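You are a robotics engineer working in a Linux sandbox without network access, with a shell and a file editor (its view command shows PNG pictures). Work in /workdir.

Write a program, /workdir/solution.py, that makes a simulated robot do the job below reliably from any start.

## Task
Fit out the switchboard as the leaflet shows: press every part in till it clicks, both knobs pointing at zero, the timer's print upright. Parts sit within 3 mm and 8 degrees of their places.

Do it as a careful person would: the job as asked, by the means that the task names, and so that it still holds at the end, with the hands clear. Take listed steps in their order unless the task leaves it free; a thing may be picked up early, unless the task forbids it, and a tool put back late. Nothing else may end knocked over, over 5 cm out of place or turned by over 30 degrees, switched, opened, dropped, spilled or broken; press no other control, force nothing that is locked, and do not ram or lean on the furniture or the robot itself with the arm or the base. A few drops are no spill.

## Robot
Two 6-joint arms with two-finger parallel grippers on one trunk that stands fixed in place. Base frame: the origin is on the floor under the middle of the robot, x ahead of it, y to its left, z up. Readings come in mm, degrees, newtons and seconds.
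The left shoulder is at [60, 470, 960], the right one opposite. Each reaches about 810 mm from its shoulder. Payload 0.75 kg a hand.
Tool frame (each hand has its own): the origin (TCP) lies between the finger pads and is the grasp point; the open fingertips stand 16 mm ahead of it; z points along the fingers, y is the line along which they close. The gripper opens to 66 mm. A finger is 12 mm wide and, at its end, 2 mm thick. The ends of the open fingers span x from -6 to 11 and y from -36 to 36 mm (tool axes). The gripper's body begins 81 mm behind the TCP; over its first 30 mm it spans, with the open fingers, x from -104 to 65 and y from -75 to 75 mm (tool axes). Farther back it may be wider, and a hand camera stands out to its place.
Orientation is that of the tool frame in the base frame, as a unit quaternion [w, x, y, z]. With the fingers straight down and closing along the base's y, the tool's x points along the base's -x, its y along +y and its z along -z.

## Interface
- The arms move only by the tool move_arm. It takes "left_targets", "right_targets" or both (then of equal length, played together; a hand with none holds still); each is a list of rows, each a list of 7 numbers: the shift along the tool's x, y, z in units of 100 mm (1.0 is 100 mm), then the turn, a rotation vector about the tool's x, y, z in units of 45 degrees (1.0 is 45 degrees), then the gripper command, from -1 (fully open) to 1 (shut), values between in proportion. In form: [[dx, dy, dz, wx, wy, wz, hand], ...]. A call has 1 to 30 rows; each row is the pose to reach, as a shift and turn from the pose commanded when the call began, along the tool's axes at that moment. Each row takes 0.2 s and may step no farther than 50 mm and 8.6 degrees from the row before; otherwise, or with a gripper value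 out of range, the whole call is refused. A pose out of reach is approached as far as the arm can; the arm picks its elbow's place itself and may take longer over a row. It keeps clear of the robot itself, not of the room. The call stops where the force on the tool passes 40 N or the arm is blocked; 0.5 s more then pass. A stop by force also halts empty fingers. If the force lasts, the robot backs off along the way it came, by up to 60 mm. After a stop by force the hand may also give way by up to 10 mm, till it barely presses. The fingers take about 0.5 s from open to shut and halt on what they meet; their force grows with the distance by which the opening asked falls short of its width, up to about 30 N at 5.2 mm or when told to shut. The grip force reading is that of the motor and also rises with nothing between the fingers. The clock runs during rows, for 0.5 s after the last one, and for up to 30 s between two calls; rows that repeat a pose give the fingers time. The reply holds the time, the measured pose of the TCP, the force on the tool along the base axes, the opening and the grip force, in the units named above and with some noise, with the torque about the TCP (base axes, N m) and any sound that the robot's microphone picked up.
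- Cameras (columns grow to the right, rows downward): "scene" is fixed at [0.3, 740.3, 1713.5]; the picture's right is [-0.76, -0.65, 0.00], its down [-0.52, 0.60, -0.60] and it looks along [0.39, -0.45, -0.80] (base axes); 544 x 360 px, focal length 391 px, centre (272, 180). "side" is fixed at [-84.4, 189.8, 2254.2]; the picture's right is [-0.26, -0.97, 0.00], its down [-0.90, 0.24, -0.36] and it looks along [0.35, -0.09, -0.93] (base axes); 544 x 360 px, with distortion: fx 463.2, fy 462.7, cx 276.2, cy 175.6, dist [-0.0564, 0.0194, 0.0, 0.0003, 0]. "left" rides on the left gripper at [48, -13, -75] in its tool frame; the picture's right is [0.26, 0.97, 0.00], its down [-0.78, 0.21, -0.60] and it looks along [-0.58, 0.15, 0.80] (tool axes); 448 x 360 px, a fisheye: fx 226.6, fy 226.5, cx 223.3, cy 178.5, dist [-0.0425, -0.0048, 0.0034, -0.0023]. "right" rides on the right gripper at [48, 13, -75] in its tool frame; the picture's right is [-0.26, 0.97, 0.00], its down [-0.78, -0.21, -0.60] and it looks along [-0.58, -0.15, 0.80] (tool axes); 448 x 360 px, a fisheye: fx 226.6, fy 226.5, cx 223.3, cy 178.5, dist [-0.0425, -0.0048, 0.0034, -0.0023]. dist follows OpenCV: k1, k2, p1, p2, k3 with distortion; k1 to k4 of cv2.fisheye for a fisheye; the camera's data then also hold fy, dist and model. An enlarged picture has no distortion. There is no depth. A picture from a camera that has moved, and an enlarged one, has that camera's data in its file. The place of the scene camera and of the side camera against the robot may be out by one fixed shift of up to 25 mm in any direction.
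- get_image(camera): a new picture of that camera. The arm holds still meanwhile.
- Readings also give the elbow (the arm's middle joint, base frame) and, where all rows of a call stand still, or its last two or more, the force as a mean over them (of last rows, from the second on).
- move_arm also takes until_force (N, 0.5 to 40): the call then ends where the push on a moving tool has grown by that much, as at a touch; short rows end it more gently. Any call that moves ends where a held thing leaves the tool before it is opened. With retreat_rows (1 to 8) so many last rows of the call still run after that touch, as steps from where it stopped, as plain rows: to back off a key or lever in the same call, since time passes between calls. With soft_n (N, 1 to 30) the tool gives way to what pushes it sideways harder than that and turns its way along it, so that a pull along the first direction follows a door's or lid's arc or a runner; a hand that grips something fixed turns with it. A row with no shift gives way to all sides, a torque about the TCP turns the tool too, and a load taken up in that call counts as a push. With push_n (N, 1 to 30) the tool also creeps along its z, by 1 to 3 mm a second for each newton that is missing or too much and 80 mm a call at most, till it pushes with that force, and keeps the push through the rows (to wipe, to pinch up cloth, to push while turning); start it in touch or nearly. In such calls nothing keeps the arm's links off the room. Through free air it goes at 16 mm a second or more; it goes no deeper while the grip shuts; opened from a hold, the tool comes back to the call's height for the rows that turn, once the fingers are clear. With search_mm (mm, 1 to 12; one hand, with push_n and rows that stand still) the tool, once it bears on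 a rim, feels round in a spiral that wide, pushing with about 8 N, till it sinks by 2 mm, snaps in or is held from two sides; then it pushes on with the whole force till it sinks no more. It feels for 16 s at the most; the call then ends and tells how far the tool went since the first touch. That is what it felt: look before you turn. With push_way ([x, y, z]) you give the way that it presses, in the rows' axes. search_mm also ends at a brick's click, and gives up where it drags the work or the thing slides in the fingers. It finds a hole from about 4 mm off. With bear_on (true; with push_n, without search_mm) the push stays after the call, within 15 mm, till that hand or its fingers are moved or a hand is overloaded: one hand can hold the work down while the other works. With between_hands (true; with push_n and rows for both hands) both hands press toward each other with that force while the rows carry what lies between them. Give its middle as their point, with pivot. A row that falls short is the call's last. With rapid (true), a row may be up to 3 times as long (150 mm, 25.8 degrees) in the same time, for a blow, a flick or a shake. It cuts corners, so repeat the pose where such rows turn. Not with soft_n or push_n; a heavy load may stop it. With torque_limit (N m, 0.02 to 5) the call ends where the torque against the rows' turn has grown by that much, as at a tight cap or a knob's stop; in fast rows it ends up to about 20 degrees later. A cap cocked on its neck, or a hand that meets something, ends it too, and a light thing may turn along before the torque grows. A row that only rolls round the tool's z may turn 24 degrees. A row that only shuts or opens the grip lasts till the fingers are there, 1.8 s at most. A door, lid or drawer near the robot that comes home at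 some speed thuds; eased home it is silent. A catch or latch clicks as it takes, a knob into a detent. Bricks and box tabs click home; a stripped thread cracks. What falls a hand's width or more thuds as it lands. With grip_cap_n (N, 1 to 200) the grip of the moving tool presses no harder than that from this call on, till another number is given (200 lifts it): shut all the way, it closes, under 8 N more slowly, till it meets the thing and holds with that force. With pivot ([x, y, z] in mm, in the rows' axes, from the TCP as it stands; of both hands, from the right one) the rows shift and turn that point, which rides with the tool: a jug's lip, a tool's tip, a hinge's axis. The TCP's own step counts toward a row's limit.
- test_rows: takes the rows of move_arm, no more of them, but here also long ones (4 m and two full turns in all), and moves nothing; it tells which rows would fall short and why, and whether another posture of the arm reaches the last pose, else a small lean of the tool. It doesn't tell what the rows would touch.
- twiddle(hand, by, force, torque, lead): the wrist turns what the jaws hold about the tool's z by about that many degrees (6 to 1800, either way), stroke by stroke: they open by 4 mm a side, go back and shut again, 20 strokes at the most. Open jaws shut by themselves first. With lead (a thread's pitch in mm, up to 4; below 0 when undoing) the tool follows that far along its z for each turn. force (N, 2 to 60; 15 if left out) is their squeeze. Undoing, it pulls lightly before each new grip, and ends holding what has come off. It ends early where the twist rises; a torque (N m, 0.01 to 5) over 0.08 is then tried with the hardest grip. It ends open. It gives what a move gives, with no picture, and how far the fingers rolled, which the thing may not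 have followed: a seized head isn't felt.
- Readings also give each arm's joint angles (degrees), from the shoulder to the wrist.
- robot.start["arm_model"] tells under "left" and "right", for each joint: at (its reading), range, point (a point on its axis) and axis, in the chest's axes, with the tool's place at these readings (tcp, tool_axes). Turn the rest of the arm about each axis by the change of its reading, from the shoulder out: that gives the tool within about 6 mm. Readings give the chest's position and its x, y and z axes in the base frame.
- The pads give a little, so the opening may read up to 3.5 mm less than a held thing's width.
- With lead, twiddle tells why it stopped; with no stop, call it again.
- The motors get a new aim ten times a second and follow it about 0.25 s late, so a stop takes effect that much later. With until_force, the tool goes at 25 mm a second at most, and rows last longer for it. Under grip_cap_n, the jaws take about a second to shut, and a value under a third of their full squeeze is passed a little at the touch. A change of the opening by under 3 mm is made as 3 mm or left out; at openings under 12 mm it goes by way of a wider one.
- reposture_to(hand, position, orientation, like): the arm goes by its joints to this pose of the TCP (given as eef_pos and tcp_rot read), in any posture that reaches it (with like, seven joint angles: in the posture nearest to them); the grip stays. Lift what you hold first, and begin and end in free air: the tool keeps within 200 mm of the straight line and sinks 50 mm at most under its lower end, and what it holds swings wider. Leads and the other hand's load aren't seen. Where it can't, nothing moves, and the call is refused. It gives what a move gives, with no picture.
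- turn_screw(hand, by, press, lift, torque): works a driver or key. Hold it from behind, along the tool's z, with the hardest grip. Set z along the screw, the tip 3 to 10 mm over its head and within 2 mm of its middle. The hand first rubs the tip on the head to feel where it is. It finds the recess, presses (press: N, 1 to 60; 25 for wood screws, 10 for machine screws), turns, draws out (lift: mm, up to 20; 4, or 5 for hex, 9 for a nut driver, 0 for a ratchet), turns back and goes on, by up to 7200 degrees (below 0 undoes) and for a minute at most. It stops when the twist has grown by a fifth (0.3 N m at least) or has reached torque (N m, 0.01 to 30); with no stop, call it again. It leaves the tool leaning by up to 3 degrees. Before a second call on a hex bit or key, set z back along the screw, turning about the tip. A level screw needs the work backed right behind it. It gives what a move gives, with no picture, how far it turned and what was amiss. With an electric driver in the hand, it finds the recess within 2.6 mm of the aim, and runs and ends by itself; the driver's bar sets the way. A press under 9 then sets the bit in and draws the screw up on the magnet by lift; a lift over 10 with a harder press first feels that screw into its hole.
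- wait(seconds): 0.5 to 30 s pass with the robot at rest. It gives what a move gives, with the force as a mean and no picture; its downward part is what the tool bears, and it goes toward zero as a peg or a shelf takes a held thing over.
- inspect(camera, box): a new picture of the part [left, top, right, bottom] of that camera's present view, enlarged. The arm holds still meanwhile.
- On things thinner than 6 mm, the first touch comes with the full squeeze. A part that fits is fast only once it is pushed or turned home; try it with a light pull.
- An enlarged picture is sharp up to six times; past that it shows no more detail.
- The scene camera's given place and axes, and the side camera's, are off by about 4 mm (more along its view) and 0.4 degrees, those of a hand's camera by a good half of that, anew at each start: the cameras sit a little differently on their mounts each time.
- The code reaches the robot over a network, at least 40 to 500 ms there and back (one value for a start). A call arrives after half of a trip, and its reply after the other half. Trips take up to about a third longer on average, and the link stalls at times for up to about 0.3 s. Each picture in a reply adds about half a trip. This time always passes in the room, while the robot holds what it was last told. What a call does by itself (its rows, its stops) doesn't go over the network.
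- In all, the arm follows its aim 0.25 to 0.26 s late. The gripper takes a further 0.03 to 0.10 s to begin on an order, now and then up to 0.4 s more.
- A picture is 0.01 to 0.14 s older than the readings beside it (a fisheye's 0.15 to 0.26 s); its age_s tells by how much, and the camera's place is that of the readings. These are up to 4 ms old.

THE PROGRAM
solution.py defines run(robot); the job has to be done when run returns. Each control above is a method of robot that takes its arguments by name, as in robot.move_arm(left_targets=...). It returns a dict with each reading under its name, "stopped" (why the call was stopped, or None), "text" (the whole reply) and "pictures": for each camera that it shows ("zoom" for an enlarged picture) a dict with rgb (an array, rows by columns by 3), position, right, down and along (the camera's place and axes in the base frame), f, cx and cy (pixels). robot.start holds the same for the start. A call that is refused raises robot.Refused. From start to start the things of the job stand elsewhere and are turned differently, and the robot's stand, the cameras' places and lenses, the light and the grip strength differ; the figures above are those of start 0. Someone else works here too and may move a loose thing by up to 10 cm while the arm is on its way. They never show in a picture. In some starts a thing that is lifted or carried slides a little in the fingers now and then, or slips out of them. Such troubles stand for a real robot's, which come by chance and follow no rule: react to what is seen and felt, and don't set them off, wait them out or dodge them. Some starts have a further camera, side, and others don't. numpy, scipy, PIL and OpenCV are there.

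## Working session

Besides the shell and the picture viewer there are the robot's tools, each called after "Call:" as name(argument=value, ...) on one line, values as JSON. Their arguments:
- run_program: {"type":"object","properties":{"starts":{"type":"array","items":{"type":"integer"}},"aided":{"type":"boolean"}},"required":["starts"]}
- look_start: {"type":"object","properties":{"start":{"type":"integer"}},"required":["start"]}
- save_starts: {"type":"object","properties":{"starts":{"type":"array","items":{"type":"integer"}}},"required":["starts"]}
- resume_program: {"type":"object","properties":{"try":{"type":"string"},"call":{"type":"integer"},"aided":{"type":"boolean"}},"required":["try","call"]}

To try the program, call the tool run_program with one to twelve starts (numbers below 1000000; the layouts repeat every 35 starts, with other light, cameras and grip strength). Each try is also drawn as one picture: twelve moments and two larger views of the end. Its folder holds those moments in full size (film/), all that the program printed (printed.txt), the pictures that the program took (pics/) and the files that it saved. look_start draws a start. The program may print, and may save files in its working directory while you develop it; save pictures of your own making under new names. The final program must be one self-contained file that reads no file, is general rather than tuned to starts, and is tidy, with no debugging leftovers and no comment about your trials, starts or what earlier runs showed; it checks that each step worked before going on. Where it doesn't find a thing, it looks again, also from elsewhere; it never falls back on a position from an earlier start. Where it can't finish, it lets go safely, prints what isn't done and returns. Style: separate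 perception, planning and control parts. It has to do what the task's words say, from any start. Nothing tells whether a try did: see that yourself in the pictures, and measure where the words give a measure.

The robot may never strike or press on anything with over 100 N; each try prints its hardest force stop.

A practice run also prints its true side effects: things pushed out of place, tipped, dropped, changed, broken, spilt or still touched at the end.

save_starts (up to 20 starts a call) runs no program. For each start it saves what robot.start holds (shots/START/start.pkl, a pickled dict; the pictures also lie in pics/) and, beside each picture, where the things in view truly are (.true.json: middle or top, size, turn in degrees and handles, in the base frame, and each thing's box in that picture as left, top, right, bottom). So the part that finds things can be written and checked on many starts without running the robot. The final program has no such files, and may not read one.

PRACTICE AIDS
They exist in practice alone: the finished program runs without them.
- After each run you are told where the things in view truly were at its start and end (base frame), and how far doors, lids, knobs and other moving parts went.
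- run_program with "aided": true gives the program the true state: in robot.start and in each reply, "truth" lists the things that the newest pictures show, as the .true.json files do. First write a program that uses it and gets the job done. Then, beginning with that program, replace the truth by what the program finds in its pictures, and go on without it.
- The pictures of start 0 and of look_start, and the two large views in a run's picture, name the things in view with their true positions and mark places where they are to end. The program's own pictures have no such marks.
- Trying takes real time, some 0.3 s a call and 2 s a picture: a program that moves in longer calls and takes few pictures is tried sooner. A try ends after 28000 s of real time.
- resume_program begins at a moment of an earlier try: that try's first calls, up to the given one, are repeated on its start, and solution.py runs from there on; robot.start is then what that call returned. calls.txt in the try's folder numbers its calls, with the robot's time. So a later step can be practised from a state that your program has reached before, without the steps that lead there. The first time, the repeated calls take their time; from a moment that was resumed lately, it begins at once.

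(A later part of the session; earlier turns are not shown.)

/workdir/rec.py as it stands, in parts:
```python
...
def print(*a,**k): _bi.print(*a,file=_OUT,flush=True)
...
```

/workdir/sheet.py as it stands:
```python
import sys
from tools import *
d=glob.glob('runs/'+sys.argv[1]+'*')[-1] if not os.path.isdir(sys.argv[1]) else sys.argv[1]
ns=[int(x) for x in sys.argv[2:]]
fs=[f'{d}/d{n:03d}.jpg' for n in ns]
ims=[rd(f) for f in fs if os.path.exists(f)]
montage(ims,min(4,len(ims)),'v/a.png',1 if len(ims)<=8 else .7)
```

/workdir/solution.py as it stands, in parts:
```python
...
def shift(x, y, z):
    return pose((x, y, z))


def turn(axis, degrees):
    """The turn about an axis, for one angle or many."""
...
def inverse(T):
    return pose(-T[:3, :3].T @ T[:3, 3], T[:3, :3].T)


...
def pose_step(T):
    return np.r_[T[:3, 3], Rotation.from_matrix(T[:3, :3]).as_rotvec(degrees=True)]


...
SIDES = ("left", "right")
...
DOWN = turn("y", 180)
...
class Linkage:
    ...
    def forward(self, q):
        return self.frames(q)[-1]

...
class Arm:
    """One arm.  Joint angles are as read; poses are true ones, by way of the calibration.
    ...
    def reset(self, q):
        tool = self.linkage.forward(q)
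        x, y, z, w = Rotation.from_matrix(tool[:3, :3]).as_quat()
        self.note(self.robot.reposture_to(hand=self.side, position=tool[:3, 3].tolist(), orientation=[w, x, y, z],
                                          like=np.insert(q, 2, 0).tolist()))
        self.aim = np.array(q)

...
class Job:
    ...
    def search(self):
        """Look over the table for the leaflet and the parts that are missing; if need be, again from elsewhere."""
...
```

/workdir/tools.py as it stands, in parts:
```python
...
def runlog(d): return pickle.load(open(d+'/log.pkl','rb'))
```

```bash
cd /workdir; for s in 37 38 39 40 41 44 45 49; do echo "#### $s"; grep -n -E "^==|TROUBLE|Not done|off plan|travel miss|press |width [0-9.]+ [0-9]|calls|board 0\.[0-9]+ \[[0-9]{3}|leaflet|heard [^s]" runs/020_start$s/out.txt | cut -c1-130 | awk '!/^[0-9]+:==/ || 1' | grep -v "^[0-9]*:== .*stops 0" ; done
```

```text
#### 37
1:left board 0.67 [456.3  64.  777.1]
3:right board 0.67 [450.2  58.7 782.3]
5:leaflet 0.86 [652.8 -37.2 745.6] board [457.2  39.3 781. ]
36:== porcelain fuse left stops 1 twist 0 cost 8.5 width 28 z [-0.3  1.  -0. ] t=202
63:== small fuse left stops 1 twist 0 cost 9.2 width 44 z [-0.   1.  -0.3] t=288
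85:== relay right stops 1 twist 0 cost 5.0 width 29 z [-0.  1. -0.] t=367
95:    off plan 18.6 0.9
96:      travel miss [ 1.2 -5.5 -5.9 -5.9  6.2  9.2]
98:    off plan 18.6 1.0
99:      travel miss [ 1.2 -5.5 -5.6 -6.1  6.   9.2]
110:  TROUBLE out of reach
150:calls 256 robot time 455.1 real 324 cpu 39
#### 38
1:left board 0.60 [439.2 -71.1 782.9]
3:right board 0.66 [427.9 -45.  775.2]
5:leaflet 0.84 [631.8  56.8 744.1] board [455.1 -51.5 779.1]
21:== porcelain fuse left stops 1 twist 0 cost 8.0 width 28 z [-0.3  1.  -0. ] t=220
31:    off plan 2.7 8.6
33:    off plan 2.4 7.8
47:== porcelain fuse left stops 1 twist 0 cost 9.0 width 28 z [-0.3  1.  -0. ] t=300
55:  TROUBLE the part isn't where it was
77:== small fuse left stops 1 twist 0 cost 5.8 width 44 z [-0.  1. -0.] t=414
142:  TROUBLE the part doesn't go in
170:      travel miss [ 1.3  1.5 -0.5  3.   2.1 -1.7]
174:    off plan 6.8 2.5
176:    off plan 6.8 2.7
213:  TROUBLE the part doesn't go in
222:    off plan 3.7 1.9
259:  TROUBLE the part doesn't go in
303:      travel miss [ 1.1 -0.6  0.   3.5  1.1 -2.1]
322:  TROUBLE the part isn't on its seat
343:Not done: timer
417:    off plan 7.5 2.2
419:    off plan 7.5 1.9
437:calls 891 robot time 1684.3 real 1169 cpu 67
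#### 39
1:left board 0.70 [464.1  44.4 784.9]
3:right board 0.64 [464.5  32.5 777.2]
5:leaflet 0.84 [663.4  40.2 745.6] board [454.7  47.1 781.2]
34:== porcelain fuse left stops 1 twist 0 cost 5.8 width 58 z [-0.  1. -0.] t=211
81:  TROUBLE the part doesn't go in
146:  press left [ 0.3 -0.2 -0.9]
176:== relay right stops 1 twist 0 cost 4.9 width 29 z [-0.  1. -0.] t=610
256:  press left [ 0.  0. -1.]
257:      travel miss [-0.3 -6.  -0.5 -0.1 -0.3  0.2]
273:Not done: yellow lens
275:      travel miss [-0.5 -4.9 -0.6  4.9 -0.2 -2.5]
278:    width 0.0 23
279:  TROUBLE the fingers didn't shut on the part
280:      travel miss [-1.  -2.4  0.5  4.9 -0.4 -2.9]
283:      travel miss [-0.9 -5.1 -0.6  5.2 -0.3 -3.2]
287:      travel miss [-0.4 -6.2 -1.2 -0.2 -0.1  0.3]
289:      travel miss [-0.1 -6.  -0.9 -0.3  0.1  0.7]
336:  TROUBLE the part doesn't go in
337:      travel miss [-0.4 -4.2 -1.7 -1.   0.3  1.3]
339:      travel miss [-0.1 -3.7 -1.1 -0.5 -0.7  1. ]
341:      travel miss [ 0.3 -3.7  0.3 -1.3 -0.5  0.7]
342:      travel miss [ 0.1 -6.5  0.2 -0.9 -0.9  0.7]
343:      travel miss [-1.5 -3.7 -0.3  2.3 -0.4 -0.8]
344:      travel miss [-1.6 -5.6  0.4  3.1 -0.3 -1.1]
345:      travel miss [-4.8 -0.3  0.7  5.6 -0.9 -4.9]
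346:      travel miss [-0.3 -5.9 -0.3 -0.9 -0.2  1. ]
348:Not done: green lens
350:      travel miss [-5.3 -0.4  0.8  6.  -0.8 -5.8]
384:calls 691 robot time 1132.0 real 886 cpu 54
#### 40
1:left board 0.60 [509.8   2.  777.5]
3:right board 0.59 [515.8 -19.8 775.2]
5:leaflet 0.78 [648.7 -32.5 745.4] board [507.5  -5.6 780. ]
18:== porcelain fuse left stops 1 twist 0 cost 5.5 width 58 z [-0.  1. -0.] t=190
40:== porcelain fuse left stops 1 twist 0 cost 8.3 width 28 z [ 0.  1. -0.] t=267
50:    off plan 1.4 9.7
52:    off plan 1.6 9.9
68:== small fuse left stops 1 twist 0 cost 8.6 width 44 z [-0.   0.8 -0.7] t=365
110:== relay right stops 1 twist 0 cost 5.2 width 29 z [-0.  1. -0.] t=508
121:  TROUBLE the part isn't held as it should be
145:== relay right stops 1 twist 0 cost 6.0 width 29 z [-0.   0.9  0.5] t=658
265:calls 538 robot time 1028.1 real 774 cpu 52
#### 41
1:left board 0.56 [477.3 -61.2 782.2]
3:right board 0.60 [459.3 -52.7 780.1]
5:leaflet 0.79 [ 619.4 -151.1  746.3] board [451.  -52.5 781.6]
69:== relay right stops 1 twist 0 cost 4.8 width 29 z [-0.  1. -0.] t=320
96:== relay right stops 1 twist 0 cost 5.1 width 29 z [-0.  1. -0.] t=417
106:    off plan 15.4 1.2
107:      travel miss [ 0.3 -6.2 -4.  -5.4  5.1  8.8]
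109:    off plan 15.8 1.9
110:      travel miss [ 0.5 -6.3 -3.4 -5.   4.3  8.5]
148:  TROUBLE the part doesn't go in
180:calls 325 robot time 595.9 real 423 cpu 37
#### 44
1:left board 0.64 [498.6  -2.9 777.8]
3:right board 0.69 [508.2  -7.4 782. ]
5:leaflet 0.80 [703.7 -20.8 743.1] board [507.6 -10.7 779.6]
44:== porcelain fuse left stops 1 twist 0 cost 6.3 width 58 z [-0.  1. -0.] t=261
47:  TROUBLE stopped stopped in row 5 (left hand): the held thing left the tool; the commanded pose is now the measured one
49:== porcelain fuse left stops 1 twist 0 cost 6.3 width 58 z [-0.  1. -0.] t=281
53:    off plan 9.0 1.0
55:    off plan 10.8 1.9
61:    off plan 7.7 1.7
63:    off plan 8.0 1.5
80:== small fuse left stops 1 twist 0 cost 8.9 width 44 z [-0.   0.7 -0.7] t=370
84:    off plan 4.6 0.4
86:    off plan 4.5 0.6
93:    off plan 5.1 0.9
132:== relay right stops 1 twist 0 cost 5.0 width 29 z [-0.  1. -0.] t=553
142:  TROUBLE the part isn't held as it should be
165:== timer right stops 1 twist 0 cost 4.8 width 45 z [-0.  1. -0.] t=672
244:      heard pop
265:      heard pop
273:    off plan 3.6 0.6
286:== knob right stops 1 twist 0 cost 3.6 width 27.5 z [-0.2 -0.1 -1. ] t=1012
291:    off plan 3.5 1.6
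298:    off plan 1.7 8.9
300:    off plan 1.3 9.5
313:calls 628 robot time 1098.2 real 848 cpu 50
#### 45
3:right board 0.57 [510.9 -91.1 785. ]
5:      travel miss [-0.2 -2.6  3.8  0.3 -1.5  0.3]
6:leaflet 0.71 [647.   -3.7 743.4] board [ 498.  -103.4  781. ]
37:== porcelain fuse left stops 1 twist 0 cost 8.2 width 58 z [-0.   1.  -0.3] t=198
46:    width 0.0 58
47:  TROUBLE the fingers didn't shut on the part
48:      travel miss [  1.7  26.6 -64.3 -38.2  41.  -38.4]
51:      travel miss [-13.3  14.4 -61.9  10.5  34.2 -30.5]
54:    width 0.0 58
55:  TROUBLE the fingers didn't shut on the part
56:      travel miss [  0.5  29.1 -65.1 -20.7  43.6 -51.2]
59:      travel miss [-15.   14.9 -58.6  28.3  34.7 -42.7]
62:    width 0.0 58
63:  TROUBLE the fingers didn't shut on the part
64:      travel miss [-15.8  34.9 -41.9  67.    8.8 -93.5]
66:      travel miss [ -18.3   54.4  -37.4  108.8   -6.1 -179.7]
67:      travel miss [  -7.2   18.    43.9  156.8  -62.1 -201.3]
94:calls 188 robot time 311.0 real 214 cpu 26
#### 49
1:left board 0.72 [567.6 -99.8 779.4]
3:right board 0.65 [547.8 -84.1 774.1]
5:leaflet 0.80 [758.4  30.5 743.5] board [ 552.7 -107.7  779.6]
20:== porcelain fuse left stops 1 twist 0 cost 9.6 width 58 z [-0.   0.8 -0.7] t=188
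43:== porcelain fuse right stops 2 twist 0 cost 12.6 width 58 z [-0.   1.   0.3] t=278
48:  TROUBLE stopped stopped in row 2 (right hand): the force on the tool passed its limit at 46 N (the readings are from after th
52:== porcelain fuse right stops 1 twist 0 cost 9.6 width 58 z [-0.   0.8 -0.6] t=334
56:    off plan 7.1 6.1
57:  TROUBLE the part lies wrongly in the fingers
61:== porcelain fuse right stops 2 twist 0 cost 12.2 width 58 z [-0.  1. -0.] t=382
68:== porcelain fuse right stops 1 twist 0 cost 9.0 width 58 z [-0.   0.8 -0.7] t=419
96:== small fuse left stops 1 twist 0 cost 15.3 width 40 z [ 0.5  0.9 -0. ] t=512
125:== relay right stops 1 twist 0 cost 5.3 width 29 z [-0.  1. -0.] t=623
150:== relay right stops 1 twist 10 cost 8.5 width 29 z [-0.   0.9  0.5] t=704
181:  TROUBLE the part isn't where it was
226:  press left [ 0.3 -0.2 -0.9]
273:  press right [ 0.1  0.1 -1. ]
321:calls 692 robot time 1164.6 real 896 cpu 77
```

```bash
cd /workdir && sed -n 85,125p runs/020_start37/out.txt | cut -c1-150; echo; sed -n 96,112p runs/020_start41/out.txt | cut -c1-150; echo; sed -n 1,12p runs/020_start45/out.txt; sed -n 37,52p runs/020_start45/out.txt | cut -c1-150
```

```text
== relay right stops 1 twist 0 cost 5.0 width 29 z [-0.  1. -0.] t=367
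[34 c212]    see 0.79 [0.3 0.3 0.9] 1.0 err [ 0.6 -2.9  1.2] tilt 90/91
    at pick [-0.7 -0.5 -0.7]
[35 c219]    held 27.8 0.85 [ 0.4 -0.4 -0.2  0.5  0.  -0.4]
[36 c221]    held 27.8 0.73 [-1.   0.1  0.3 -0.1  0.1  0.1]
    put [ 0.1 -1.5  0.4] [-4.6 -6.7 19.7]
== relay right stops 0 twist 0 cost 1.8 width 29 z [-0.   0.7 -0.7] t=404
[37 c229]    see 0.81 [-1.   1.3  0.9] 0.8 err [-0.8 -1.7  1.3] tilt 90/91
    at pick [-0.9  1.6 17.9]
[38 c238]    held 27.7 0.84 [ 0.2  0.1  0.   0.1 -0.8 -0.5]
    off plan 18.6 0.9
      travel miss [ 1.2 -5.5 -5.9 -5.9  6.2  9.2]
[39 c240]    held 27.7 0.83 [-0.2 -1.1 -1.5 -0.3 -0.  -0. ]
    off plan 18.6 1.0
      travel miss [ 1.2 -5.5 -5.6 -6.1  6.   9.2]
[40 c242]    held 27.7 0.75 [ 0.2 -0.6 -0.4 -0.  -0.   0. ]
[41 c244]    held 27.7 0.86 [-0.3 -0.6 -0.3  0.   1.2  0.5]
    board 0.57 [ 0.4 -0.8 -0.2  0.2 -0.   0. ]
    over [-2.  -4.3  0.1]
    rub [ 0.6 -2.7  0. ] [-7.1 -5.2 12.9]
    rub [-7.3  1.3 36.5] [ 6.7  5.  -2.5]
    rub [-2.9  2.7 74.1] [ 7.9  4.6 -2.2]
    rub [ -2.3   0.7 107.1] [ 3.4  2.4 -3.4]
    rub [  0.4   1.6 149.1] [-8.  -5.3 -5. ]
    rub [  1.8   1.1 193.2] [-4.5 -3.2 -3.7]
  TROUBLE out of reach
Traceback (most recent call last):
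  File "solution.py", line 1761, in fill
    clicked = fitter.insert(arm, place)
  File "solution.py", line 1668, in insert
    arm.lift(25)
    ~~~~~~~~^^^^
  File "solution.py", line 1354, in lift
    self.play([self.joints_for(shift(0, 0, share * height) @ tool) - self.lag_down(tool, -1)
    ~~~~~~~~~^^^^^^^^^^^^^^^^^^^^^^^^^^^^^^^^^^^^^^^^^^^^^^^^^^^^^^^^^^^^^^^^^^^^^^^^^^^^^^^
  File "solution.py", line 1321, in play
    raise Trouble("out of reach")
<run_path>.Trouble: out of reach


== relay right stops 1 twist 0 cost 5.1 width 29 z [-0.  1. -0.] t=417
[39 c230]    see 0.79 [0.5 0.1 2.9] 0.6 err [-3.1  2.5  3.3] tilt 90/91
    at pick [ 0.3 -0.   0.9]
[40 c239]    held 27.7 0.76 [ 0.4  0.   0.2  0.1 -0.   0.2]
[41 c241]    held 27.7 0.60 [-0.8  0.4  0.2  0.1  0.4 -0.3]
    put [-1.8 -1.8  1.7] [-6.2 -8.6 15.5]
== relay right stops 0 twist 0 cost 1.7 width 29 z [-0.   0.7 -0.7] t=452
[42 c249]    see 0.80 [-1.6  0.4  1.1] 0.6 err [-5.   3.   1.6] tilt 90/91
    at pick [-0.3 -0.4 15.2]
[43 c261]    held 27.7 0.81 [-0.2 -0.2 -0.7 -0.2 -0.8  0.8]
    off plan 15.4 1.2
      travel miss [ 0.3 -6.2 -4.  -5.4  5.1  8.8]
[44 c263]    held 27.7 0.79 [-0.2 -0.3 -1.2 -0.8 -0.7 -0.2]
    off plan 15.8 1.9
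      travel miss [ 0.5 -6.3 -3.4 -5.   4.3  8.5]
[45 c265]    held 27.7 0.79 [-0.4 -0.6 -0.3  0.2  0.6  0.3]
[46 c267]    held 27.7 0.77 [-0.5 -0.8 -1.  -0.9 -0.2 -0.4]

left board 0.60 [ 507.2 -125.7  788.7]
    [0.7 0.7 0.7 0.7 0.7 0.8 0.8] [-0.  -0.2 -0.1  1.2  3.5  1.7]
right board 0.57 [510.9 -91.1 785. ]
    [0.6 0.6 0.7 0.6 0.7 0.7 0.7] [-0.1 -0.1  0.4  0.8  1.3  1.7]
      travel miss [-0.2 -2.6  3.8  0.3 -1.5  0.3]
leaflet 0.71 [647.   -3.7 743.4] board [ 498.  -103.4  781. ]
[1 c52]  study yellow lens left [537.9 194.5 751.5] 0.88 err [-8.1  1.6  0.8] tilt 0/0 None
[2 c54]  study red lens left [587.1 282.3 751.5] 0.88 err [-8.1  2.8 -0.1] tilt 0/0 None
[3 c57]  study relay right [ 528.9 -353.   754.5] 0.84 err [-6.   2.2  1.1] tilt 89/91 None
[4 c59]  study green lens right [340.3 -79.7 751.5] 0.85 err [-7.2  3.4 -1. ] tilt 0/0 None
[5 c61]  study relay right [ 413.  -492.6  754.5] 0.85 err [-6.3  1.9  1.8] tilt 89/91 None
[6 c64]  study timer left [455.7 235.9 762.5] 0.34 err [-79.4 684.1  -0.6] tilt 90/90 None
== porcelain fuse left stops 1 twist 0 cost 8.2 width 58 z [-0.   1.  -0.3] t=198
[20 c113]    see 0.75 [-0.  -1.6  0.2] 0.5 err [-8.2 -0.1  0.3] tilt 90/90
    at pick [ 1.   0.6 -0.4]
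[21 c123]    held 57.1 0.89 [ 1.  -0.3 -0.1  0.2  0.2  0.3]
[22 c125]    held 57.1 0.87 [-0.2  0.1  0.  -0.2 -0.2 -0.4]
    put [-0.6  0.6  0.6] [-3.1  5.3 10. ]
== porcelain fuse right stops 0 twist 0 cost 3.6 width 58 z [-0.   0.8 -0.7] t=232
[23 c134]    see 0.74 [-6.5  4.7  1.9] 2.4 err [-12.    5.6   0.6] tilt 92/101
    at pick [13.8 -9.7 55.7]
    width 0.0 58
  TROUBLE the fingers didn't shut on the part
      travel miss [  1.7  26.6 -64.3 -38.2  41.  -38.4]
[24 c148]  study porcelain fuse right [335.    5.6 752.4] 0.59 err [-7.7  2.7  2.8] tilt 91/101 None
== porcelain fuse right stops 0 twist 0 cost 3.9 width 58 z [-0.   0.8 -0.7] t=256
      travel miss [-13.3  14.4 -61.9  10.5  34.2 -30.5]
[25 c150]    see 0.60 [ 0.2 -0.1  3.6] 2.4 err [-7.4  2.5  2.5] tilt 94/101
```

```bash
cd /workdir && cat > lg.py <<'EOF'
import sys
from tools import *
np.set_printoptions(precision=1,suppress=True,linewidth=200)
d=glob.glob('runs/'+sys.argv[1]+'*')[-1]; st,log=runlog(d); side=sys.argv[2]
for i in range(int(sys.argv[3]),int(sys.argv[4])+1):
    n,t,k,r,_=log[i-1]
    if not isinstance(r,dict): print(i,n,t,r); continue
    if side+'_eef_pos' not in r: print(i,n); continue
    extra=[l for l in r['text'].split('\n') if not l.startswith(('left_','right_','time','chest','left joints','right joints'))]
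    print(i,n[:4],len(k.get(side+'_targets',[])),r[side+'_eef_pos'],'q',np.delete(r[side+'_joint angles'],2),'F',r[side+'_contact_force'],'op',r[side+'_opening'],*[e[:230] for e in extra])
EOF
python3 lg.py 020_start37 right 227 241; echo; python3 lg.py 020_start41 right 249 256; echo; python3 lg.py 020_start45 right 132 146
```

```text
227 move 5 [290.3, -166.3, 806.2] q [ 53.   21.2 113.9  -0.6  43.3 -80. ] F [-0.5, -1.2, -5.6] op 36.8
228 move 28 [286.2, -163.8, 809.7] q [ 71.9  34.8 101.5 -38.8  72.6 140.4] F [-2.2, -8.0, 3.5] op 44.8
229 inspect
230 move 4 [286.3, -164.6, 778.9] q [ 72.1  39.7 100.5 -40.   70.8 143.4] F [-1.8, -7.8, 4.4] op 44.8
231 move 2 [283.2, -161.6, 778.3] q [ 72.7  40.1 100.  -39.9  71.1 143.4] F [-2.1, -8.6, 3.4] op 44.8
232 move 6 [282.8, -162.1, 776.4] q [ 72.7  40.5  99.9 -39.9  71.3 143.4] F [-1.9, -6.7, 3.3] op 44.8 right hand out of reach, approached as far as the arm can: row 1 (row 1: the arm would meet the robot's body; short by 4.0 mm and 0.0 degrees)
233 move 2 [282.8, -161.8, 776.3] q [ 72.7  40.5  99.9 -39.9  71.3 143.4] F [-2.8, -7.2, 4.1] op 44.8 right hand out of reach, approached as far as the arm can: row 1 (row 1: the arm would meet the robot's body; short by 17.0 mm and 0.0 degrees)
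234 move 2 [282.8, -161.4, 776.3] q [ 72.7  40.5  99.8 -39.9  71.3 143.4] F [-1.4, -7.0, 3.0] op 44.8 right hand out of reach, approached as far as the arm can: row 1 (row 1: the arm would meet the robot's body; short by 17.0 mm and 0.0 degrees)
235 move 2 [282.9, -161.2, 776.3] q [ 72.8  40.5  99.8 -39.9  71.3 143.4] F [-1.2, -6.5, 4.2] op 44.8 right hand out of reach, approached as far as the arm can: row 1 (row 1: the arm would meet the robot's body; short by 16.0 mm and 0.0 degrees)
236 move 2 [282.9, -161.0, 776.3] q [ 72.8  40.6  99.7 -39.8  71.3 143.4] F [-1.7, -4.1, 2.4] op 27.7
237 move 9 [278.1, -154.4, 886.7] q [ 73.7  27.4  97.3 -37.4  84.2 134.1] F [0.6, 0.1, -5.2] op 27.7
238 inspect
239 move 18 [504.8, -10.8, 954.7] q [ 35.8  42.2  56.8  41.9  57.1 106.6] F [2.0, 2.9, 3.2] op 27.7
240 inspect
241 move 2 [504.4, -11.3, 952.5] q [ 35.8  42.3  57.1  42.   57.  106.4] F [-2.3, -2.6, 1.0] op 27.7

249 inspect
250 move 4 [281.5, -108.1, 783.5] q [ 77.6  40.9  97.9 -49.2  66.6 133.8] F [-1.6, -8.8, 3.6] op 44.8
251 move 2 [281.4, -103.9, 781.4] q [ 77.7  41.   97.9 -49.7  65.5 134.3] F [-1.0, -2.9, 2.4] op 44.8
252 move 2 [279.1, -106.0, 779.0] q [ 78.   41.4  97.9 -49.3  66.  134.1] F [0.1, -5.3, 1.9] op 44.8
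253 move 2 [279.7, -106.3, 782.8] q [ 77.9  41.2  97.5 -49.   66.9 133.5] F [-0.3, -2.1, -4.7] op 44.8
254 move 2 [280.7, -104.3, 782.8] q [ 77.9  41.2  97.5 -49.4  66.4 134.2] F [0.8, 2.7, 1.0] op 44.8
255 move 6 [280.2, -105.9, 777.1] q [ 77.9  41.9  97.6 -49.5  66.1 134.3] F [-0.1, 0.2, 2.8] op 44.8 right hand out of reach, approached as far as the arm can: row 2 (row 2: the arm would meet the robot's body; short by 7.0 mm and 0.0 degrees)
256 move 2 [280.2, -106.1, 776.9] q [ 77.9  41.9  97.6 -49.5  66.1 134.3] F [-0.7, 0.3, 3.2] op 44.8 right hand out of reach, approached as far as the arm can: row 1 (row 1: the arm would meet the robot's body; short by 13.0 mm and 0.0 degrees)

132 move 0 [299.6, -600.8, 1018.1] q [-28.6 -15.4 114.4   0.1  81.3   1.1] F [1.5, -0.6, -0.3] op 66.0
133 move 27 [339.0, 2.9, 818.2] q [ 73.   45.9  75.5 -47.4  61.1 -72. ] F [-3.2, -10.6, 2.5] op 66.0 right hand out of reach, approached as far as the arm can: row 26 (row 26: the arm would meet the robot's body; short by 8.0 mm and 2.0 degrees)
134 inspect
135 move 5 [338.9, 3.6, 818.1] q [ 73.   46.   75.4 -47.4  61.  -72. ] F [-2.6, -9.8, 2.7] op 66.0 right hand out of reach, approached as far as the arm can: row 1 (row 1: the arm would meet the robot's body; short by 11.0 mm and 1.0 degrees)
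136 move 2 [338.9, 3.8, 818.1] q [ 73.   46.   75.4 -47.5  61.  -72. ] F [-2.5, -9.8, 2.2] op 66.0 right hand out of reach, approached as far as the arm can: row 1 (row 1: the arm would meet the robot's body; short by 36.0 mm and 4.0 degrees)
137 move 2 [338.9, 4.0, 818.1] q [ 73.1  46.   75.3 -47.5  61.  -72. ] F [-2.8, -9.4, 1.6] op 66.0 right hand out of reach, approached as far as the arm can: row 1 (row 1: the arm would meet the robot's body; short by 37.0 mm and 4.0 degrees)
138 move 2 [338.9, 4.1, 818.2] q [ 73.1  46.   75.3 -47.5  61.  -72. ] F [-2.8, -8.3, 3.2] op 66.0 right hand out of reach, approached as far as the arm can: row 1 (row 1: the arm would meet the robot's body; short by 38.0 mm and 4.0 degrees)
139 move 2 [338.7, 4.3, 818.2] q [ 73.1  46.1  75.3 -47.5  61.  -72. ] F [-2.9, -7.3, 2.1] op 66.0 right hand out of reach, approached as far as the arm can: row 1 (row 1: the arm would meet the robot's body; short by 38.0 mm and 4.0 degrees)
140 move 8 [338.7, 4.4, 818.2] q [ 73.1  46.1  75.2 -47.5  61.  -72. ] F [-2.9, -7.9, 3.3] op 66.0 right hand out of reach, approached as far as the arm can: row 1 (row 1: the arm would meet the robot's body; short by 16.0 mm and 1.0 degrees)
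141 move 3 [338.7, 4.6, 818.1] q [ 73.1  46.1  75.2 -47.5  61.  -72. ] F [-1.4, -7.2, 2.2] op 66.0 right hand out of reach, approached as far as the arm can: row 1 (row 1: the arm would meet the robot's body; short by 29.0 mm and 2.0 degrees)
142 move 3 [338.7, 4.7, 818.1] q [ 73.1  46.1  75.2 -47.5  61.  -72. ] F [-3.0, -5.8, 2.3] op 66.0 right hand out of reach, approached as far as the arm can: row 1 (row 1: the arm would meet the robot's body; short by 30.0 mm and 2.0 degrees)
143 move 3 [338.7, 4.8, 818.1] q [ 73.1  46.1  75.2 -47.5  61.  -72. ] F [-2.4, -6.3, 1.7] op 66.0 right hand out of reach, approached as far as the arm can: row 1 (row 1: the arm would meet the robot's body; short by 30.0 mm and 2.0 degrees)
144 move 2 [339.5, 6.2, 818.6] q [ 73.1  46.1  75.2 -48.   60.7 -71.9] F [0.0, -1.7, 1.4] op 0.0
145 move 2 [338.9, 5.9, 817.5] q [ 73.1  46.2  75.2 -47.8  60.8 -72. ] F [0.5, 1.5, 2.7] op 65.8
146 move 28 [454.0, 2.3, 964.1] q [ 61.9  61.8  14.7 -38.9  95.3 -99.9] F [-4.4, -6.4, -0.2] op 65.8 right hand out of reach, approached as far as the arm can: row 10 (row 10: the arm is stretched; short by 3.0 mm and 0.0 degrees)
```

```bash
cd /workdir && cat > exp6.py <<'EOF'
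import re
def run(robot):
    arms={s:Arm(robot,s) for s in SIDES}
    for a in arms.values(): a.reset(a.rest)
    a=arms['right']; back=inverse(a.linkage.forward(a.aim))
    def test(tools):
        rows=[[*(pose_step(back@T)/np.repeat([100,45],3)).tolist(),-1] for T in tools]
        return robot.test_rows(right_targets=rows)
    def low(x,y,R,z0=1000,z1=500):
        zs=np.linspace(z0,z1,26); r=test([shift(x,y,z)@R for z in zs]); t=r['text']
        m=re.search(r'row (\d+): ([^;]*); short by ([\d.]+)',t)
        return ('%.0f %s'%(zs[int(m[1])-1]+float(m[3]),m[2][-12:]) if m else 'none'),r
    s,r=low(150,-200,DOWN); print(r)
    for y in (-900,-800,-700,-300,-150,0):
        print('y',y,[(x,low(x,y,DOWN@turn('z',180) if 0 else DOWN)[0]) for x in (100,150,200,220,240,260,280,300)])
    for name,R in (('housing back',turn('z',170)@DOWN),('side',turn('z',90)@DOWN),('slant',turn('y',-45)@DOWN),('slant hb',turn('y',-45)@DOWN@turn('z',170)),('slant side',turn('y',-45)@DOWN@turn('z',90))):
        print(name,[(x,low(x,-200,R)[0]) for x in (200,240,260,280,300,320,340,360,380,400,420,440)])
EOF
awk 1 src/[a-z]_*.py exp6.py rec.py > solution.py
```

```text
(no output)
```

Call:
run_program(starts=[37])

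```text
start 37: the program ran to its end; ended at 28 s after 111 calls; force stops 0; side effects: none; picture: runs/021_start37/film.png
truly, at the start (base frame, mm): porcelain fuse middle [305.0, 49.0, 752.0], turned -54.0 degrees; porcelain fuse middle [522.0, 408.0, 752.0], turned -51.0 degrees; small fuse middle [627.0, 224.0, 750.0], turned -170.0 degrees; relay middle [578.0, -331.0, 751.0], turned -21.0 degrees; relay middle [286.0, -85.0, 751.0], turned -9.0 degrees; timer middle [407.0, -251.0, 762.0], turned -55.0 degrees; red lamp lens middle [416.0, 399.0, 750.0], turned 66.0 degrees; yellow lamp lens middle [290.0, 173.0, 750.0], turned -109.0 degrees; green lamp lens middle [409.0, 309.0, 750.0], turned -47.0 degrees; heat knob middle [549.0, -186.0, 750.0], turned 0.0 degrees; heat knob middle [540.0, -244.0, 750.0], turned -146.0 degrees; switchboard leaflet middle [747.0, -36.0, 873.0], turned -94.0 degrees
truly, at the end (base frame, mm): porcelain fuse middle [305.0, 49.0, 752.0], turned -54.0 degrees; porcelain fuse middle [522.0, 408.0, 752.0], turned -51.0 degrees; small fuse middle [627.0, 224.0, 750.0], turned -170.0 degrees; relay middle [578.0, -331.0, 751.0], turned -21.0 degrees; relay middle [286.0, -85.0, 751.0], turned -9.0 degrees; timer middle [407.0, -251.0, 762.0], turned -55.0 degrees; red lamp lens middle [416.0, 399.0, 750.0], turned 66.0 degrees; yellow lamp lens middle [290.0, 173.0, 750.0], turned -109.0 degrees; green lamp lens middle [409.0, 309.0, 750.0], turned -47.0 degrees; heat knob middle [549.0, -186.0, 750.0], turned 0.0 degrees; heat knob middle [540.0, -244.0, 750.0], turned -146.0 degrees
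```

```bash
cd /workdir && cat runs/021_start37/out.txt | cut -c1-1200
```

```text
{'stopped': None, 'text': "right hand would fall short: row 9, 10, 11, 12, 13, 14, 15, 16, 17, 18, 19, 20, 21, 22, 23, 24, 25, 26 (row 9: the arm would meet the robot's body; short by 13.0 mm and 0.0 degrees; no clear posture reaches the last pose from here)", 'right hand would fall short': "row 9, 10, 11, 12, 13, 14, 15, 16, 17, 18, 19, 20, 21, 22, 23, 24, 25, 26 (row 9: the arm would meet the robot's body; short by 13.0 mm and 0.0 degrees; no clear posture reaches the last pose from here)", 'pictures': {}}
y -900 [(100, '537 he shoulder)'), (150, '541 he shoulder)'), (200, '547 he shoulder)'), (220, '551 he shoulder)'), (240, '556 he shoulder)'), (260, '561 he shoulder)'), (280, '568 he shoulder)'), (300, '576 he shoulder)')]
y -800 [(100, '509 he shoulder)'), (150, '510 he shoulder)'), (200, '513 he shoulder)'), (220, '514 he shoulder)'), (240, '516 he shoulder)'), (260, '519 he shoulder)'), (280, '523 he shoulder)'), (300, '527 he shoulder)')]
y -700 [(100, '515 he shoulder)'), (150, '513 he shoulder)'), (200, '510 he shoulder)'), (220, '509 he shoulder)'), (240, '508 he shoulder)'), (260, '508 he shoulder)'), (280, '508 he shoulder)'), (300, '509 he shoulder)')]
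y -300 [(100, "852 robot's body"), (150, "853 robot's body"), (200, "795 robot's body"), (220, "766 robot's body"), (240, "757 robot's body"), (260, '510 he shoulder)'), (280, '508 he shoulder)'), (300, '508 he shoulder)')]
y -150 [(100, "853 robot's body"), (150, "853 robot's body"), (200, "794 robot's body"), (220, "766 robot's body"), (240, "755 robot's body"), (260, '517 he shoulder)'), (280, '520 he shoulder)'), (300, '524 he shoulder)')]
y 0 [(100, "852 robot's body"), (150, "852 robot's body"), (200, "795 robot's body"), (220, "766 robot's body"), (240, "754 robot's body"), (260, '591 he shoulder)'), (280, '599 he shoulder)'), (300, '609 he shoulder)')]
housing back [(200, '1137 he shoulder)'), (240, '1128 he shoulder)'), (260, '1124 he shoulder)'), (280, '1121 he shoulder)'), (300, '1118 he shoulder)'), (320, '1115 he shoulder)'), (340, '1113 he shoulder)'), (360, '1111 he shoulder)'), (380, '1110 he shoulder)'), (400, '1109 he shoulder)'), (420, '1108 he shoulder)'), (440, '1108 he shoulder)')]
side [(200, "853 robot's body"), (240, "763 robot's body"), (260, '509 he shoulder)'), (280, '511 he shoulder)'), (300, '513 he shoulder)'), (320, '516 he shoulder)'), (340, '520 he shoulder)'), (360, '525 he shoulder)'), (380, '531 he shoulder)'), (400, '538 he shoulder)'), (420, '546 he shoulder)'), (440, '556 he shoulder)')]
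slant [(200, "835 robot's body"), (240, "826 robot's body"), (260, "826 robot's body"), (280, "824 robot's body"), (300, "764 robot's body"), (320, "744 robot's body"), (340, "701 robot's body"), (360, '571 he shoulder)'), (380, '567 he shoulder)'), (400, '568 he shoulder)'), (420, '569 he shoulder)'), (440, '572 he shoulder)')]
slant hb [(200, '1141 he shoulder)'), (240, '1129 he shoulder)'), (260, '1124 he shoulder)'), (280, '1120 he shoulder)'), (300, '1116 he shoulder)'), (320, '1113 he shoulder)'), (340, '1110 he shoulder)'), (360, '1107 he shoulder)'), (380, '1105 he shoulder)'), (400, '1103 he shoulder)'), (420, '1102 he shoulder)'), (440, '1101 he shoulder)')]
slant side [(200, '1064 he shoulder)'), (240, '1047 he shoulder)'), (260, '1040 he shoulder)'), (280, '1032 he shoulder)'), (300, '1023 he shoulder)'), (320, '1017 he shoulder)'), (340, '1010 he shoulder)'), (360, '1002 he shoulder)'), (380, '991 he shoulder)'), (400, '979 he shoulder)'), (420, '962 he shoulder)'), (440, '951 he shoulder)')]
calls 111 robot time 4.5 real 25 cpu 1
```

```bash
cd /workdir && sed -n 21,58p runs/020_start38/out.txt | cut -c1-120; echo ...; sed -n 128,145p runs/020_start38/out.txt | cut -c1-120;  echo ...; sed -n 166,200p runs/020_start38/out.txt | cut -c1-120; echo ...;  sed -n 298,343p runs/020_start38/out.txt | cut -c1-120
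```

```text
== porcelain fuse left stops 1 twist 0 cost 8.0 width 28 z [-0.3  1.  -0. ] t=220
[16 c92]    see 0.83 [-0.9 -0.1 -1.4] 1.0 err [-1.4  3.5 -1.4] tilt 90/90
    at pick [-0.1  0.4 -0.9]
[17 c100]    held 27.1 0.87 [-0.6 -1.4  0.1 -1.7  0.   0. ]
[18 c102]    held 27.1 0.82 [ 0.2  0.4 -0.1 -0.1 -0.3  0.4]
    put [-0.2  0.6 -1. ] [ 0.3 -0.6 14.7]
== porcelain fuse left stops 0 twist 0 cost 2.4 width 58 z [-0.   0.8 -0.7] t=257
[19 c110]    see 0.69 [ 2.5  1.3 -1.2] 3.2 err [-1.4  5.  -2.6] tilt 93/101
    at pick [0.5 0.5 0.8]
[20 c115]    held 57.4 0.72 [-0.3 -1.  -1.1 -8.3  0.5  2.1]
    off plan 2.7 8.6
[21 c117]    held 57.4 0.83 [ 0.2  0.4 -0.2  0.6 -0.2 -0.6]
    off plan 2.4 7.8
[22 c119]    held 57.4 0.81 [-0.1  0.1  0.2 -0.2  0.1 -0.1]
    board 0.61 [-1.  -0.8  1.1 -0.2  0.1 -0.3]
    over [0.5 0.5 2.6]
    rub [ 0.9 -2.3  0.3] [-2.5  2.8  3.8]
    rub [ 1.  -2.1  0.2] [ 7.9 -3.8  5.6]
    rub [ 0.9 -1.6  0.3] [ 2.1 -2.   6.1]
    rub [ 0.2  1.5 -2.2] [ 4.4 -3.6  3.9]
    push 5 [-0.   1.6  7. ] [-3.8  1.   6.5]
    push 10 [0.1 1.5 4.9] [-1.6 -1.  11.4]
      heard snap
    push 15 [ 0.6  1.4 -0. ] [-4.1  1.3 16.6]
    board 0.63 [-1.1 -0.4  0.9 -0.   0.3 -0.2]
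[23 c134]    seat 0.49 [ 0.1 -0.6  0.4  0.8 -1.1 -1.4]
== porcelain fuse left stops 1 twist 0 cost 9.0 width 28 z [-0.3  1.  -0. ] t=300
[24 c137]    see 0.80 [-0.9 -0.2 -1.5] 1.2 err [-1.5  4.5 -1.4] tilt 90/90
    at pick [0.4 0.3 1.1]
[25 c148]    held 27.1 0.75 [ 0.2 -0.6  0.4  0.6  0.  -0.1]
[26 c150]    held 27.1 0.82 [ 0.3 -0.4 -0.8 -3.2  0.1 -0.8]
    put [-1.9  1.6 -1. ] [-2.8  3.5  9.7]
== porcelain fuse left stops 0 twist 0 cost 2.9 width 58 z [-0.   0.7 -0.8] t=343
[27 c158]    see 0.42 [-8.7 -3.9  2.1] 1.0 err [-12.7  -1.2   1.2] tilt 90/101
  TROUBLE the part isn't where it was
[28 c161]  study porcelain fuse left [305.9 213.9 752.2] 0.73 err [-0.8  3.5 -1.6] tilt 93/101 None
== porcelain fuse left stops 0 twist 0 cost 3.3 width 58 z [-0.   0.7 -0.7] t=355
[29 c163]    see 0.60 [-1.7  0.2 -1.3] 4.3 err [-2.6  3.7 -2.2] tilt 98/101
...
    rub [-1.2  3.3  3.5] [-7.6 -3.4  1.4]
    rub [0.4 2.2 3.9] [-2.5 -0.7  1.9]
    rub [-0.8  0.3  2.7] [-1.3  0.1  0.7]
    rub [-1.8  1.4  2.5] [-7.9 -3.   1.2]
    rub [-0.5 -1.7 -0. ] [-3.8 -1.7  0.7]
[49 c300]    held 27.8 0.89 [ 0.5  0.1  0.1 -0.1 -0.   0.2]
    board 0.54 [ 0.  -0.  -0.1 -0.1  0.1  0. ]
    over [1.5 0.1 2.9]
    rub [ 2.4 -0.1  0.7] [-0.2 -0.3  1.8]
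    rub [1.3 3.  1.1] [-2.  -0.8  0.8]
    rub [ 0.   2.5 -0.4] [-3.8 -1.2  1.5]
    rub [-0.2  2.4 -0.6] [-1.  -0.2  2.5]
    rub [-0.5  1.  -0.7] [1.7 0.9 2.7]
    rub [-0.5 -0.5 -1.3] [-9.  -0.8  0.5]
  TROUBLE the part doesn't go in
    put [-0.4 -2.6 -0.8] [-4.6 -5.3 12.9]
[50 c324]  study relay right [ 300.7 -180.5  751.5] 0.83 err [ 0.3  3.  -0.3] tilt 90/91 None
== relay right stops 0 twist 0 cost 1.7 width 29 z [-0.   0.7 -0.7] t=658
...
    push 27 [ 0.1  0.5 -1. ] [-15.   -8.7  24.8]
    board 0.50 [-0.7 -1.2 -1.1 -0.1  0.6  0. ]
[56 c365]    seat 0.81 [ 0.3  0.4  0.8  0.3 -0.3  0. ]
== relay right stops 0 twist 0 cost 4.2 width 29 z [-0.   0.8 -0.6] t=726
      travel miss [ 1.3  1.5 -0.5  3.   2.1 -1.7]
[57 c367]    see 0.83 [-0.1 -0.1 -2.1] 1.0 err [ 2.6  1.1 -1.5] tilt 90/91
    at pick [2.1 6.8 2.6]
[58 c378]    held 27.8 0.79 [-1.   0.2  0.7  1.2  0.4  0.1]
    off plan 6.8 2.5
[59 c380]    held 27.8 0.81 [ 0.4 -0.7 -0.7  0.2 -0.5  0.6]
    off plan 6.8 2.7
[60 c382]    held 27.8 0.76 [ 0.2 -0.5 -0.4 -0.2  0.1  0.5]
    board 0.66 [-1.5 -0.4 -0.8  0.2  0.1  0.2]
    over [ 0.1 -0.2  3.3]
    rub [-0.1  0.6  2.8] [-1.   0.1  2.7]
    rub [-1.   4.9  2.6] [-4.3 -1.4  1.9]
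    rub [0.6 1.3 1.9] [0.5 0.  2.3]
    rub [-0.4  1.1  1. ] [-1.3  0.4  2.9]
    rub [-0.5  0.9  0.7] [-0.5 -0.3  3.1]
    rub [-0.6  0.5  0. ] [-4.1 -0.6  1.2]
[61 c396]    held 27.8 0.71 [-0.1 -0.3 -0.4  0.2  0.1  0.4]
    board 0.66 [-0.2 -0.1  0.  -0.  -0.  -0. ]
    over [-0.   0.2  3.8]
    rub [-0.5 -0.4  1.7] [-5.  -2.1  2.9]
    rub [-0.4  4.5  2.1] [-6.1 -1.1  2.1]
    rub [0.1 1.7 1.1] [-3.7 -0.8  1.7]
    rub [0.2 1.  0.9] [-4.5 -2.7  3.3]
    rub [-0.1  0.6  0.3] [-0.3 -0.1  2.1]
    rub [-0.2  0.7  0.2] [ 0.6 -0.3  2.6]
[62 c410]    held 27.8 0.69 [-0.  -0.4 -0.3  0.2 -0.2  1.1]
    board 0.65 [ 0.   0.1 -0.1 -0.   0.   0. ]
    over [-0.2  0.1  2.9]
    rub [-0.2 -0.4  0.4] [-5.4 -3.3  7.2]
    rub [-0.   0.6 -0.5] [-5.1 -4.9  3.1]
    rub [ 0.1  0.7 -0.5] [-6.1 -5.9  5.1]
...
      heard snap
    push 27 [ 0.3  1.4 -0.2] [-11.2  -6.   24.1]
    board 0.52 [-0.4 -0.9 -1.1 -0.1  0.5  0. ]
[80 c595]    seat 0.85 [ 0.2  0.   0.8 -2.   1.   0.3]
== timer right stops 0 twist 0 cost 3.0 width 45 z [ 0.8  0.  -0.7] t=1152
      travel miss [ 1.1 -0.6  0.   3.5  1.1 -2.1]
[81 c597]    see 0.70 [ 0.1 -0.1 -3.1] 0.7 err [11.3  6.8 -2.3] tilt 89/90
    at pick [ 0.2  0.3 -0.6]
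[82 c609]    held 44.2 0.62 [ 1.1  1.2  0.9 -0.  -2.9  0.3]
[83 c611]    held 44.2 0.77 [-0.2 -0.  -0.4 -0.1 -0.1 -0.4]
[84 c613]    held 44.2 0.78 [-0.2 -0.1 -0.3  0.1 -0.  -0.2]
    board 0.66 [-1.4  2.1  1.4  0.4  0.1  0.3]
    over [-0.2  0.1  2.3]
    rub [ 1.5  0.2 -2.7] [-0.8 -0.9  1.9]
    push 5 [-1.4  2.3  3.8] [-4.5 -6.4  2.7]
    push 10 [-0.5  3.8  2.2] [-3.5 -6.4  8.7]
    push 15 [-0.1  4.5  2. ] [-4.7 -6.8 15.8]
    push 19 [-0.6  4.8  1.3] [-4.4 -6.3 18.7]
    push 23 [-0.5  5.1  0.6] [-4.9 -6.8 22.8]
    push 27 [-0.5  5.1  0.4] [ -6.6 -10.3  28.1]
    push 30 [-0.4  5.1  0.5] [-5.4 -7.6 31. ]
    push 33 [-0.4  5.1  0.4] [-7.4 -8.3 32.6]
    board 0.50 [-1.2  2.2  1.5  0.3 -0.   0.2]
[85 c631]    seat 0.36 [ 2.8  2.1 -5.2 -3.1  3.1 -2.2]
  TROUBLE the part isn't on its seat
[86 c634]  study timer right [ 410.1 -170.3  768. ] 0.05 err [ 20.2 -24.3 -58.8] tilt 89/180 None
[87 c652]  study timer right [ 449.4 -239.2  762.5] 0.13 err [ 37.4 -32.8 -60.5] tilt 89/180 None
[88 c655]  study timer left [446.4 140.5 762.5] 0.18 err [ 33.1 287.6 -58.8] tilt 89/180 None
[89 c658]  study timer right [ 692.3 -155.5  762.5] 0.27 err [297.   39.6 -54.7] tilt 0/180 0
[90 c660]  study timer right [ 791.  -156.7  762.5] 0.44 err [379.   43.9 -60. ] tilt 90/180 None
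[91 c662]  study timer right [ 791.  -156.7  762.5] 0.22 err [356.4  37.6 -59.1] tilt 88/180 None
[92 c665]  study timer left [716.7 407.7 762.5] 0.11 err [284.9 605.5 -58.4] tilt 90/180 None
[93 c685]  study timer left [780.4 264.1 762.5] 0.51 err [363.1 420.  -54.1] tilt 0/180 None
[94 c687]  study timer left [780.4 264.1 762.5] 0.35 err [357.4 412.3 -61.1] tilt 90/180 None
[95 c689]  study timer left [780.4 264.1 762.5] 0.43 err [358.8 418.  -60.2] tilt 89/180 0
[96 c692]  study timer right [ 422.6 -260.5  762.5] 0.14 err [ 14.8 -52.7 -61.7] tilt 90/180 None
[97 c694]  study timer right [ 692.1 -155.7  762.5] 0.26 err [294.4  39.6 -54.1] tilt 0/180 0
[98 c696]  study timer right [ 449.4 -244.2  762.5] 0.14 err [ 34.3 -41.9 -61.7] tilt 89/180 None
[99 c699]  study timer left [448.9 143.2 762.5] 0.19 err [ 46.  286.2 -58.5] tilt 90/180 None
[100 c712]  study timer right [ 786.2 -147.3  762.5] 0.44 err [377.8  43.9 -59.3] tilt 90/180 None
[101 c714]  study timer right [ 786.2 -147.3  762.5] 0.47 err [366.4  47.9 -57.7] tilt 89/180 None
[102 c716]  study timer right [ 786.2 -147.3  762.5] 0.35 err [352.2  45.  -60.9] tilt 90/180 None
[103 c719]  study timer left [446.4 136.1 762.5] 0.19 err [ 31.9 286.7 -58.1] tilt 89/180 None
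[104 c722]  study timer right [ 449.5 -236.9  762.5] 0.13 err [ 39.3 -31.4 -60.1] tilt 90/180 None
[105 c724]  study timer right [ 692.5 -155.6  762.5] 0.26 err [296.6  39.3 -53.4] tilt 0/180 0
Not done: timer
```

```bash
cd /workdir && sed -n 6,20p runs/020_start38/out.txt | cut -c1-120; python3 sheet.py 020_start38 2 3 4 81 82 84 85 19
```

```text
[1 c52]  study red lens left [556.7 227.2 751.5] 0.88 err [ 0.4  3.5 -3.3] tilt 0/0 None
[2 c54]  study green lens left [539.7 179.8 751.5] 0.81 err [-0.1  3.1 -2.9] tilt 0/0 None
[3 c57]  study relay right [ 327.4 -319.9  754.5] 0.81 err [ 2.6  1.2 -2. ] tilt 90/91 None
[4 c60]  study yellow lens left [366.6 319.9 751.5] 0.88 err [-1.6  4.6 -2.8] tilt 0/0 None
[5 c63]  study timer right [ 397.9 -401.   762.5] 0.66 err [ 4.2  8.8 -1.7] tilt 90/90 None
[6 c66]  study timer right [ 392.2 -393.2  763. ] 0.51 err [12.3  6.2 -2.5] tilt 90/90 None
[7 c69]  study timer right [ 392.2 -393.2  763. ] 0.66 err [11.2  6.9 -2.1] tilt 90/90 0
[8 c71]  study knob right [ 541.9 -292.8  753.4] 0.79 err [ 2.6  4.5 -2.6] tilt 1/0 357
[9 c73]  study relay right [ 303.5 -146.7  754.5] 0.84 err [-0.3  3.3  0. ] tilt 90/91 None
[10 c76]  study small fuse left [492.6 263.8 754. ] 0.79 err [ 0.4  3.  -3. ] tilt 90/90 None
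[11 c79]  study knob right [ 401.5 -324.3  753.4] 0.71 err [ 2.6  1.4 -2.8] tilt 1/0 357
[12 c82]  study porcelain fuse left [372.3 164.6 754. ] 0.81 err [-0.6  3.6 -1.6] tilt 89/90 None
[13 c85]  study porcelain fuse right [ 452.5 -237.5  754. ] 0.17 err [  59.9 -359.4    8. ] tilt 0/90 None
[14 c88]  study porcelain fuse left [449.3 137.7 754. ] 0.18 err [ 54.6 -29.5   8.8] tilt 0/90 None
[15 c90]  study porcelain fuse left [653.3 349.1 754. ] 0.82 err [-0.6  4.7 -1.5] tilt 89/90 None
```

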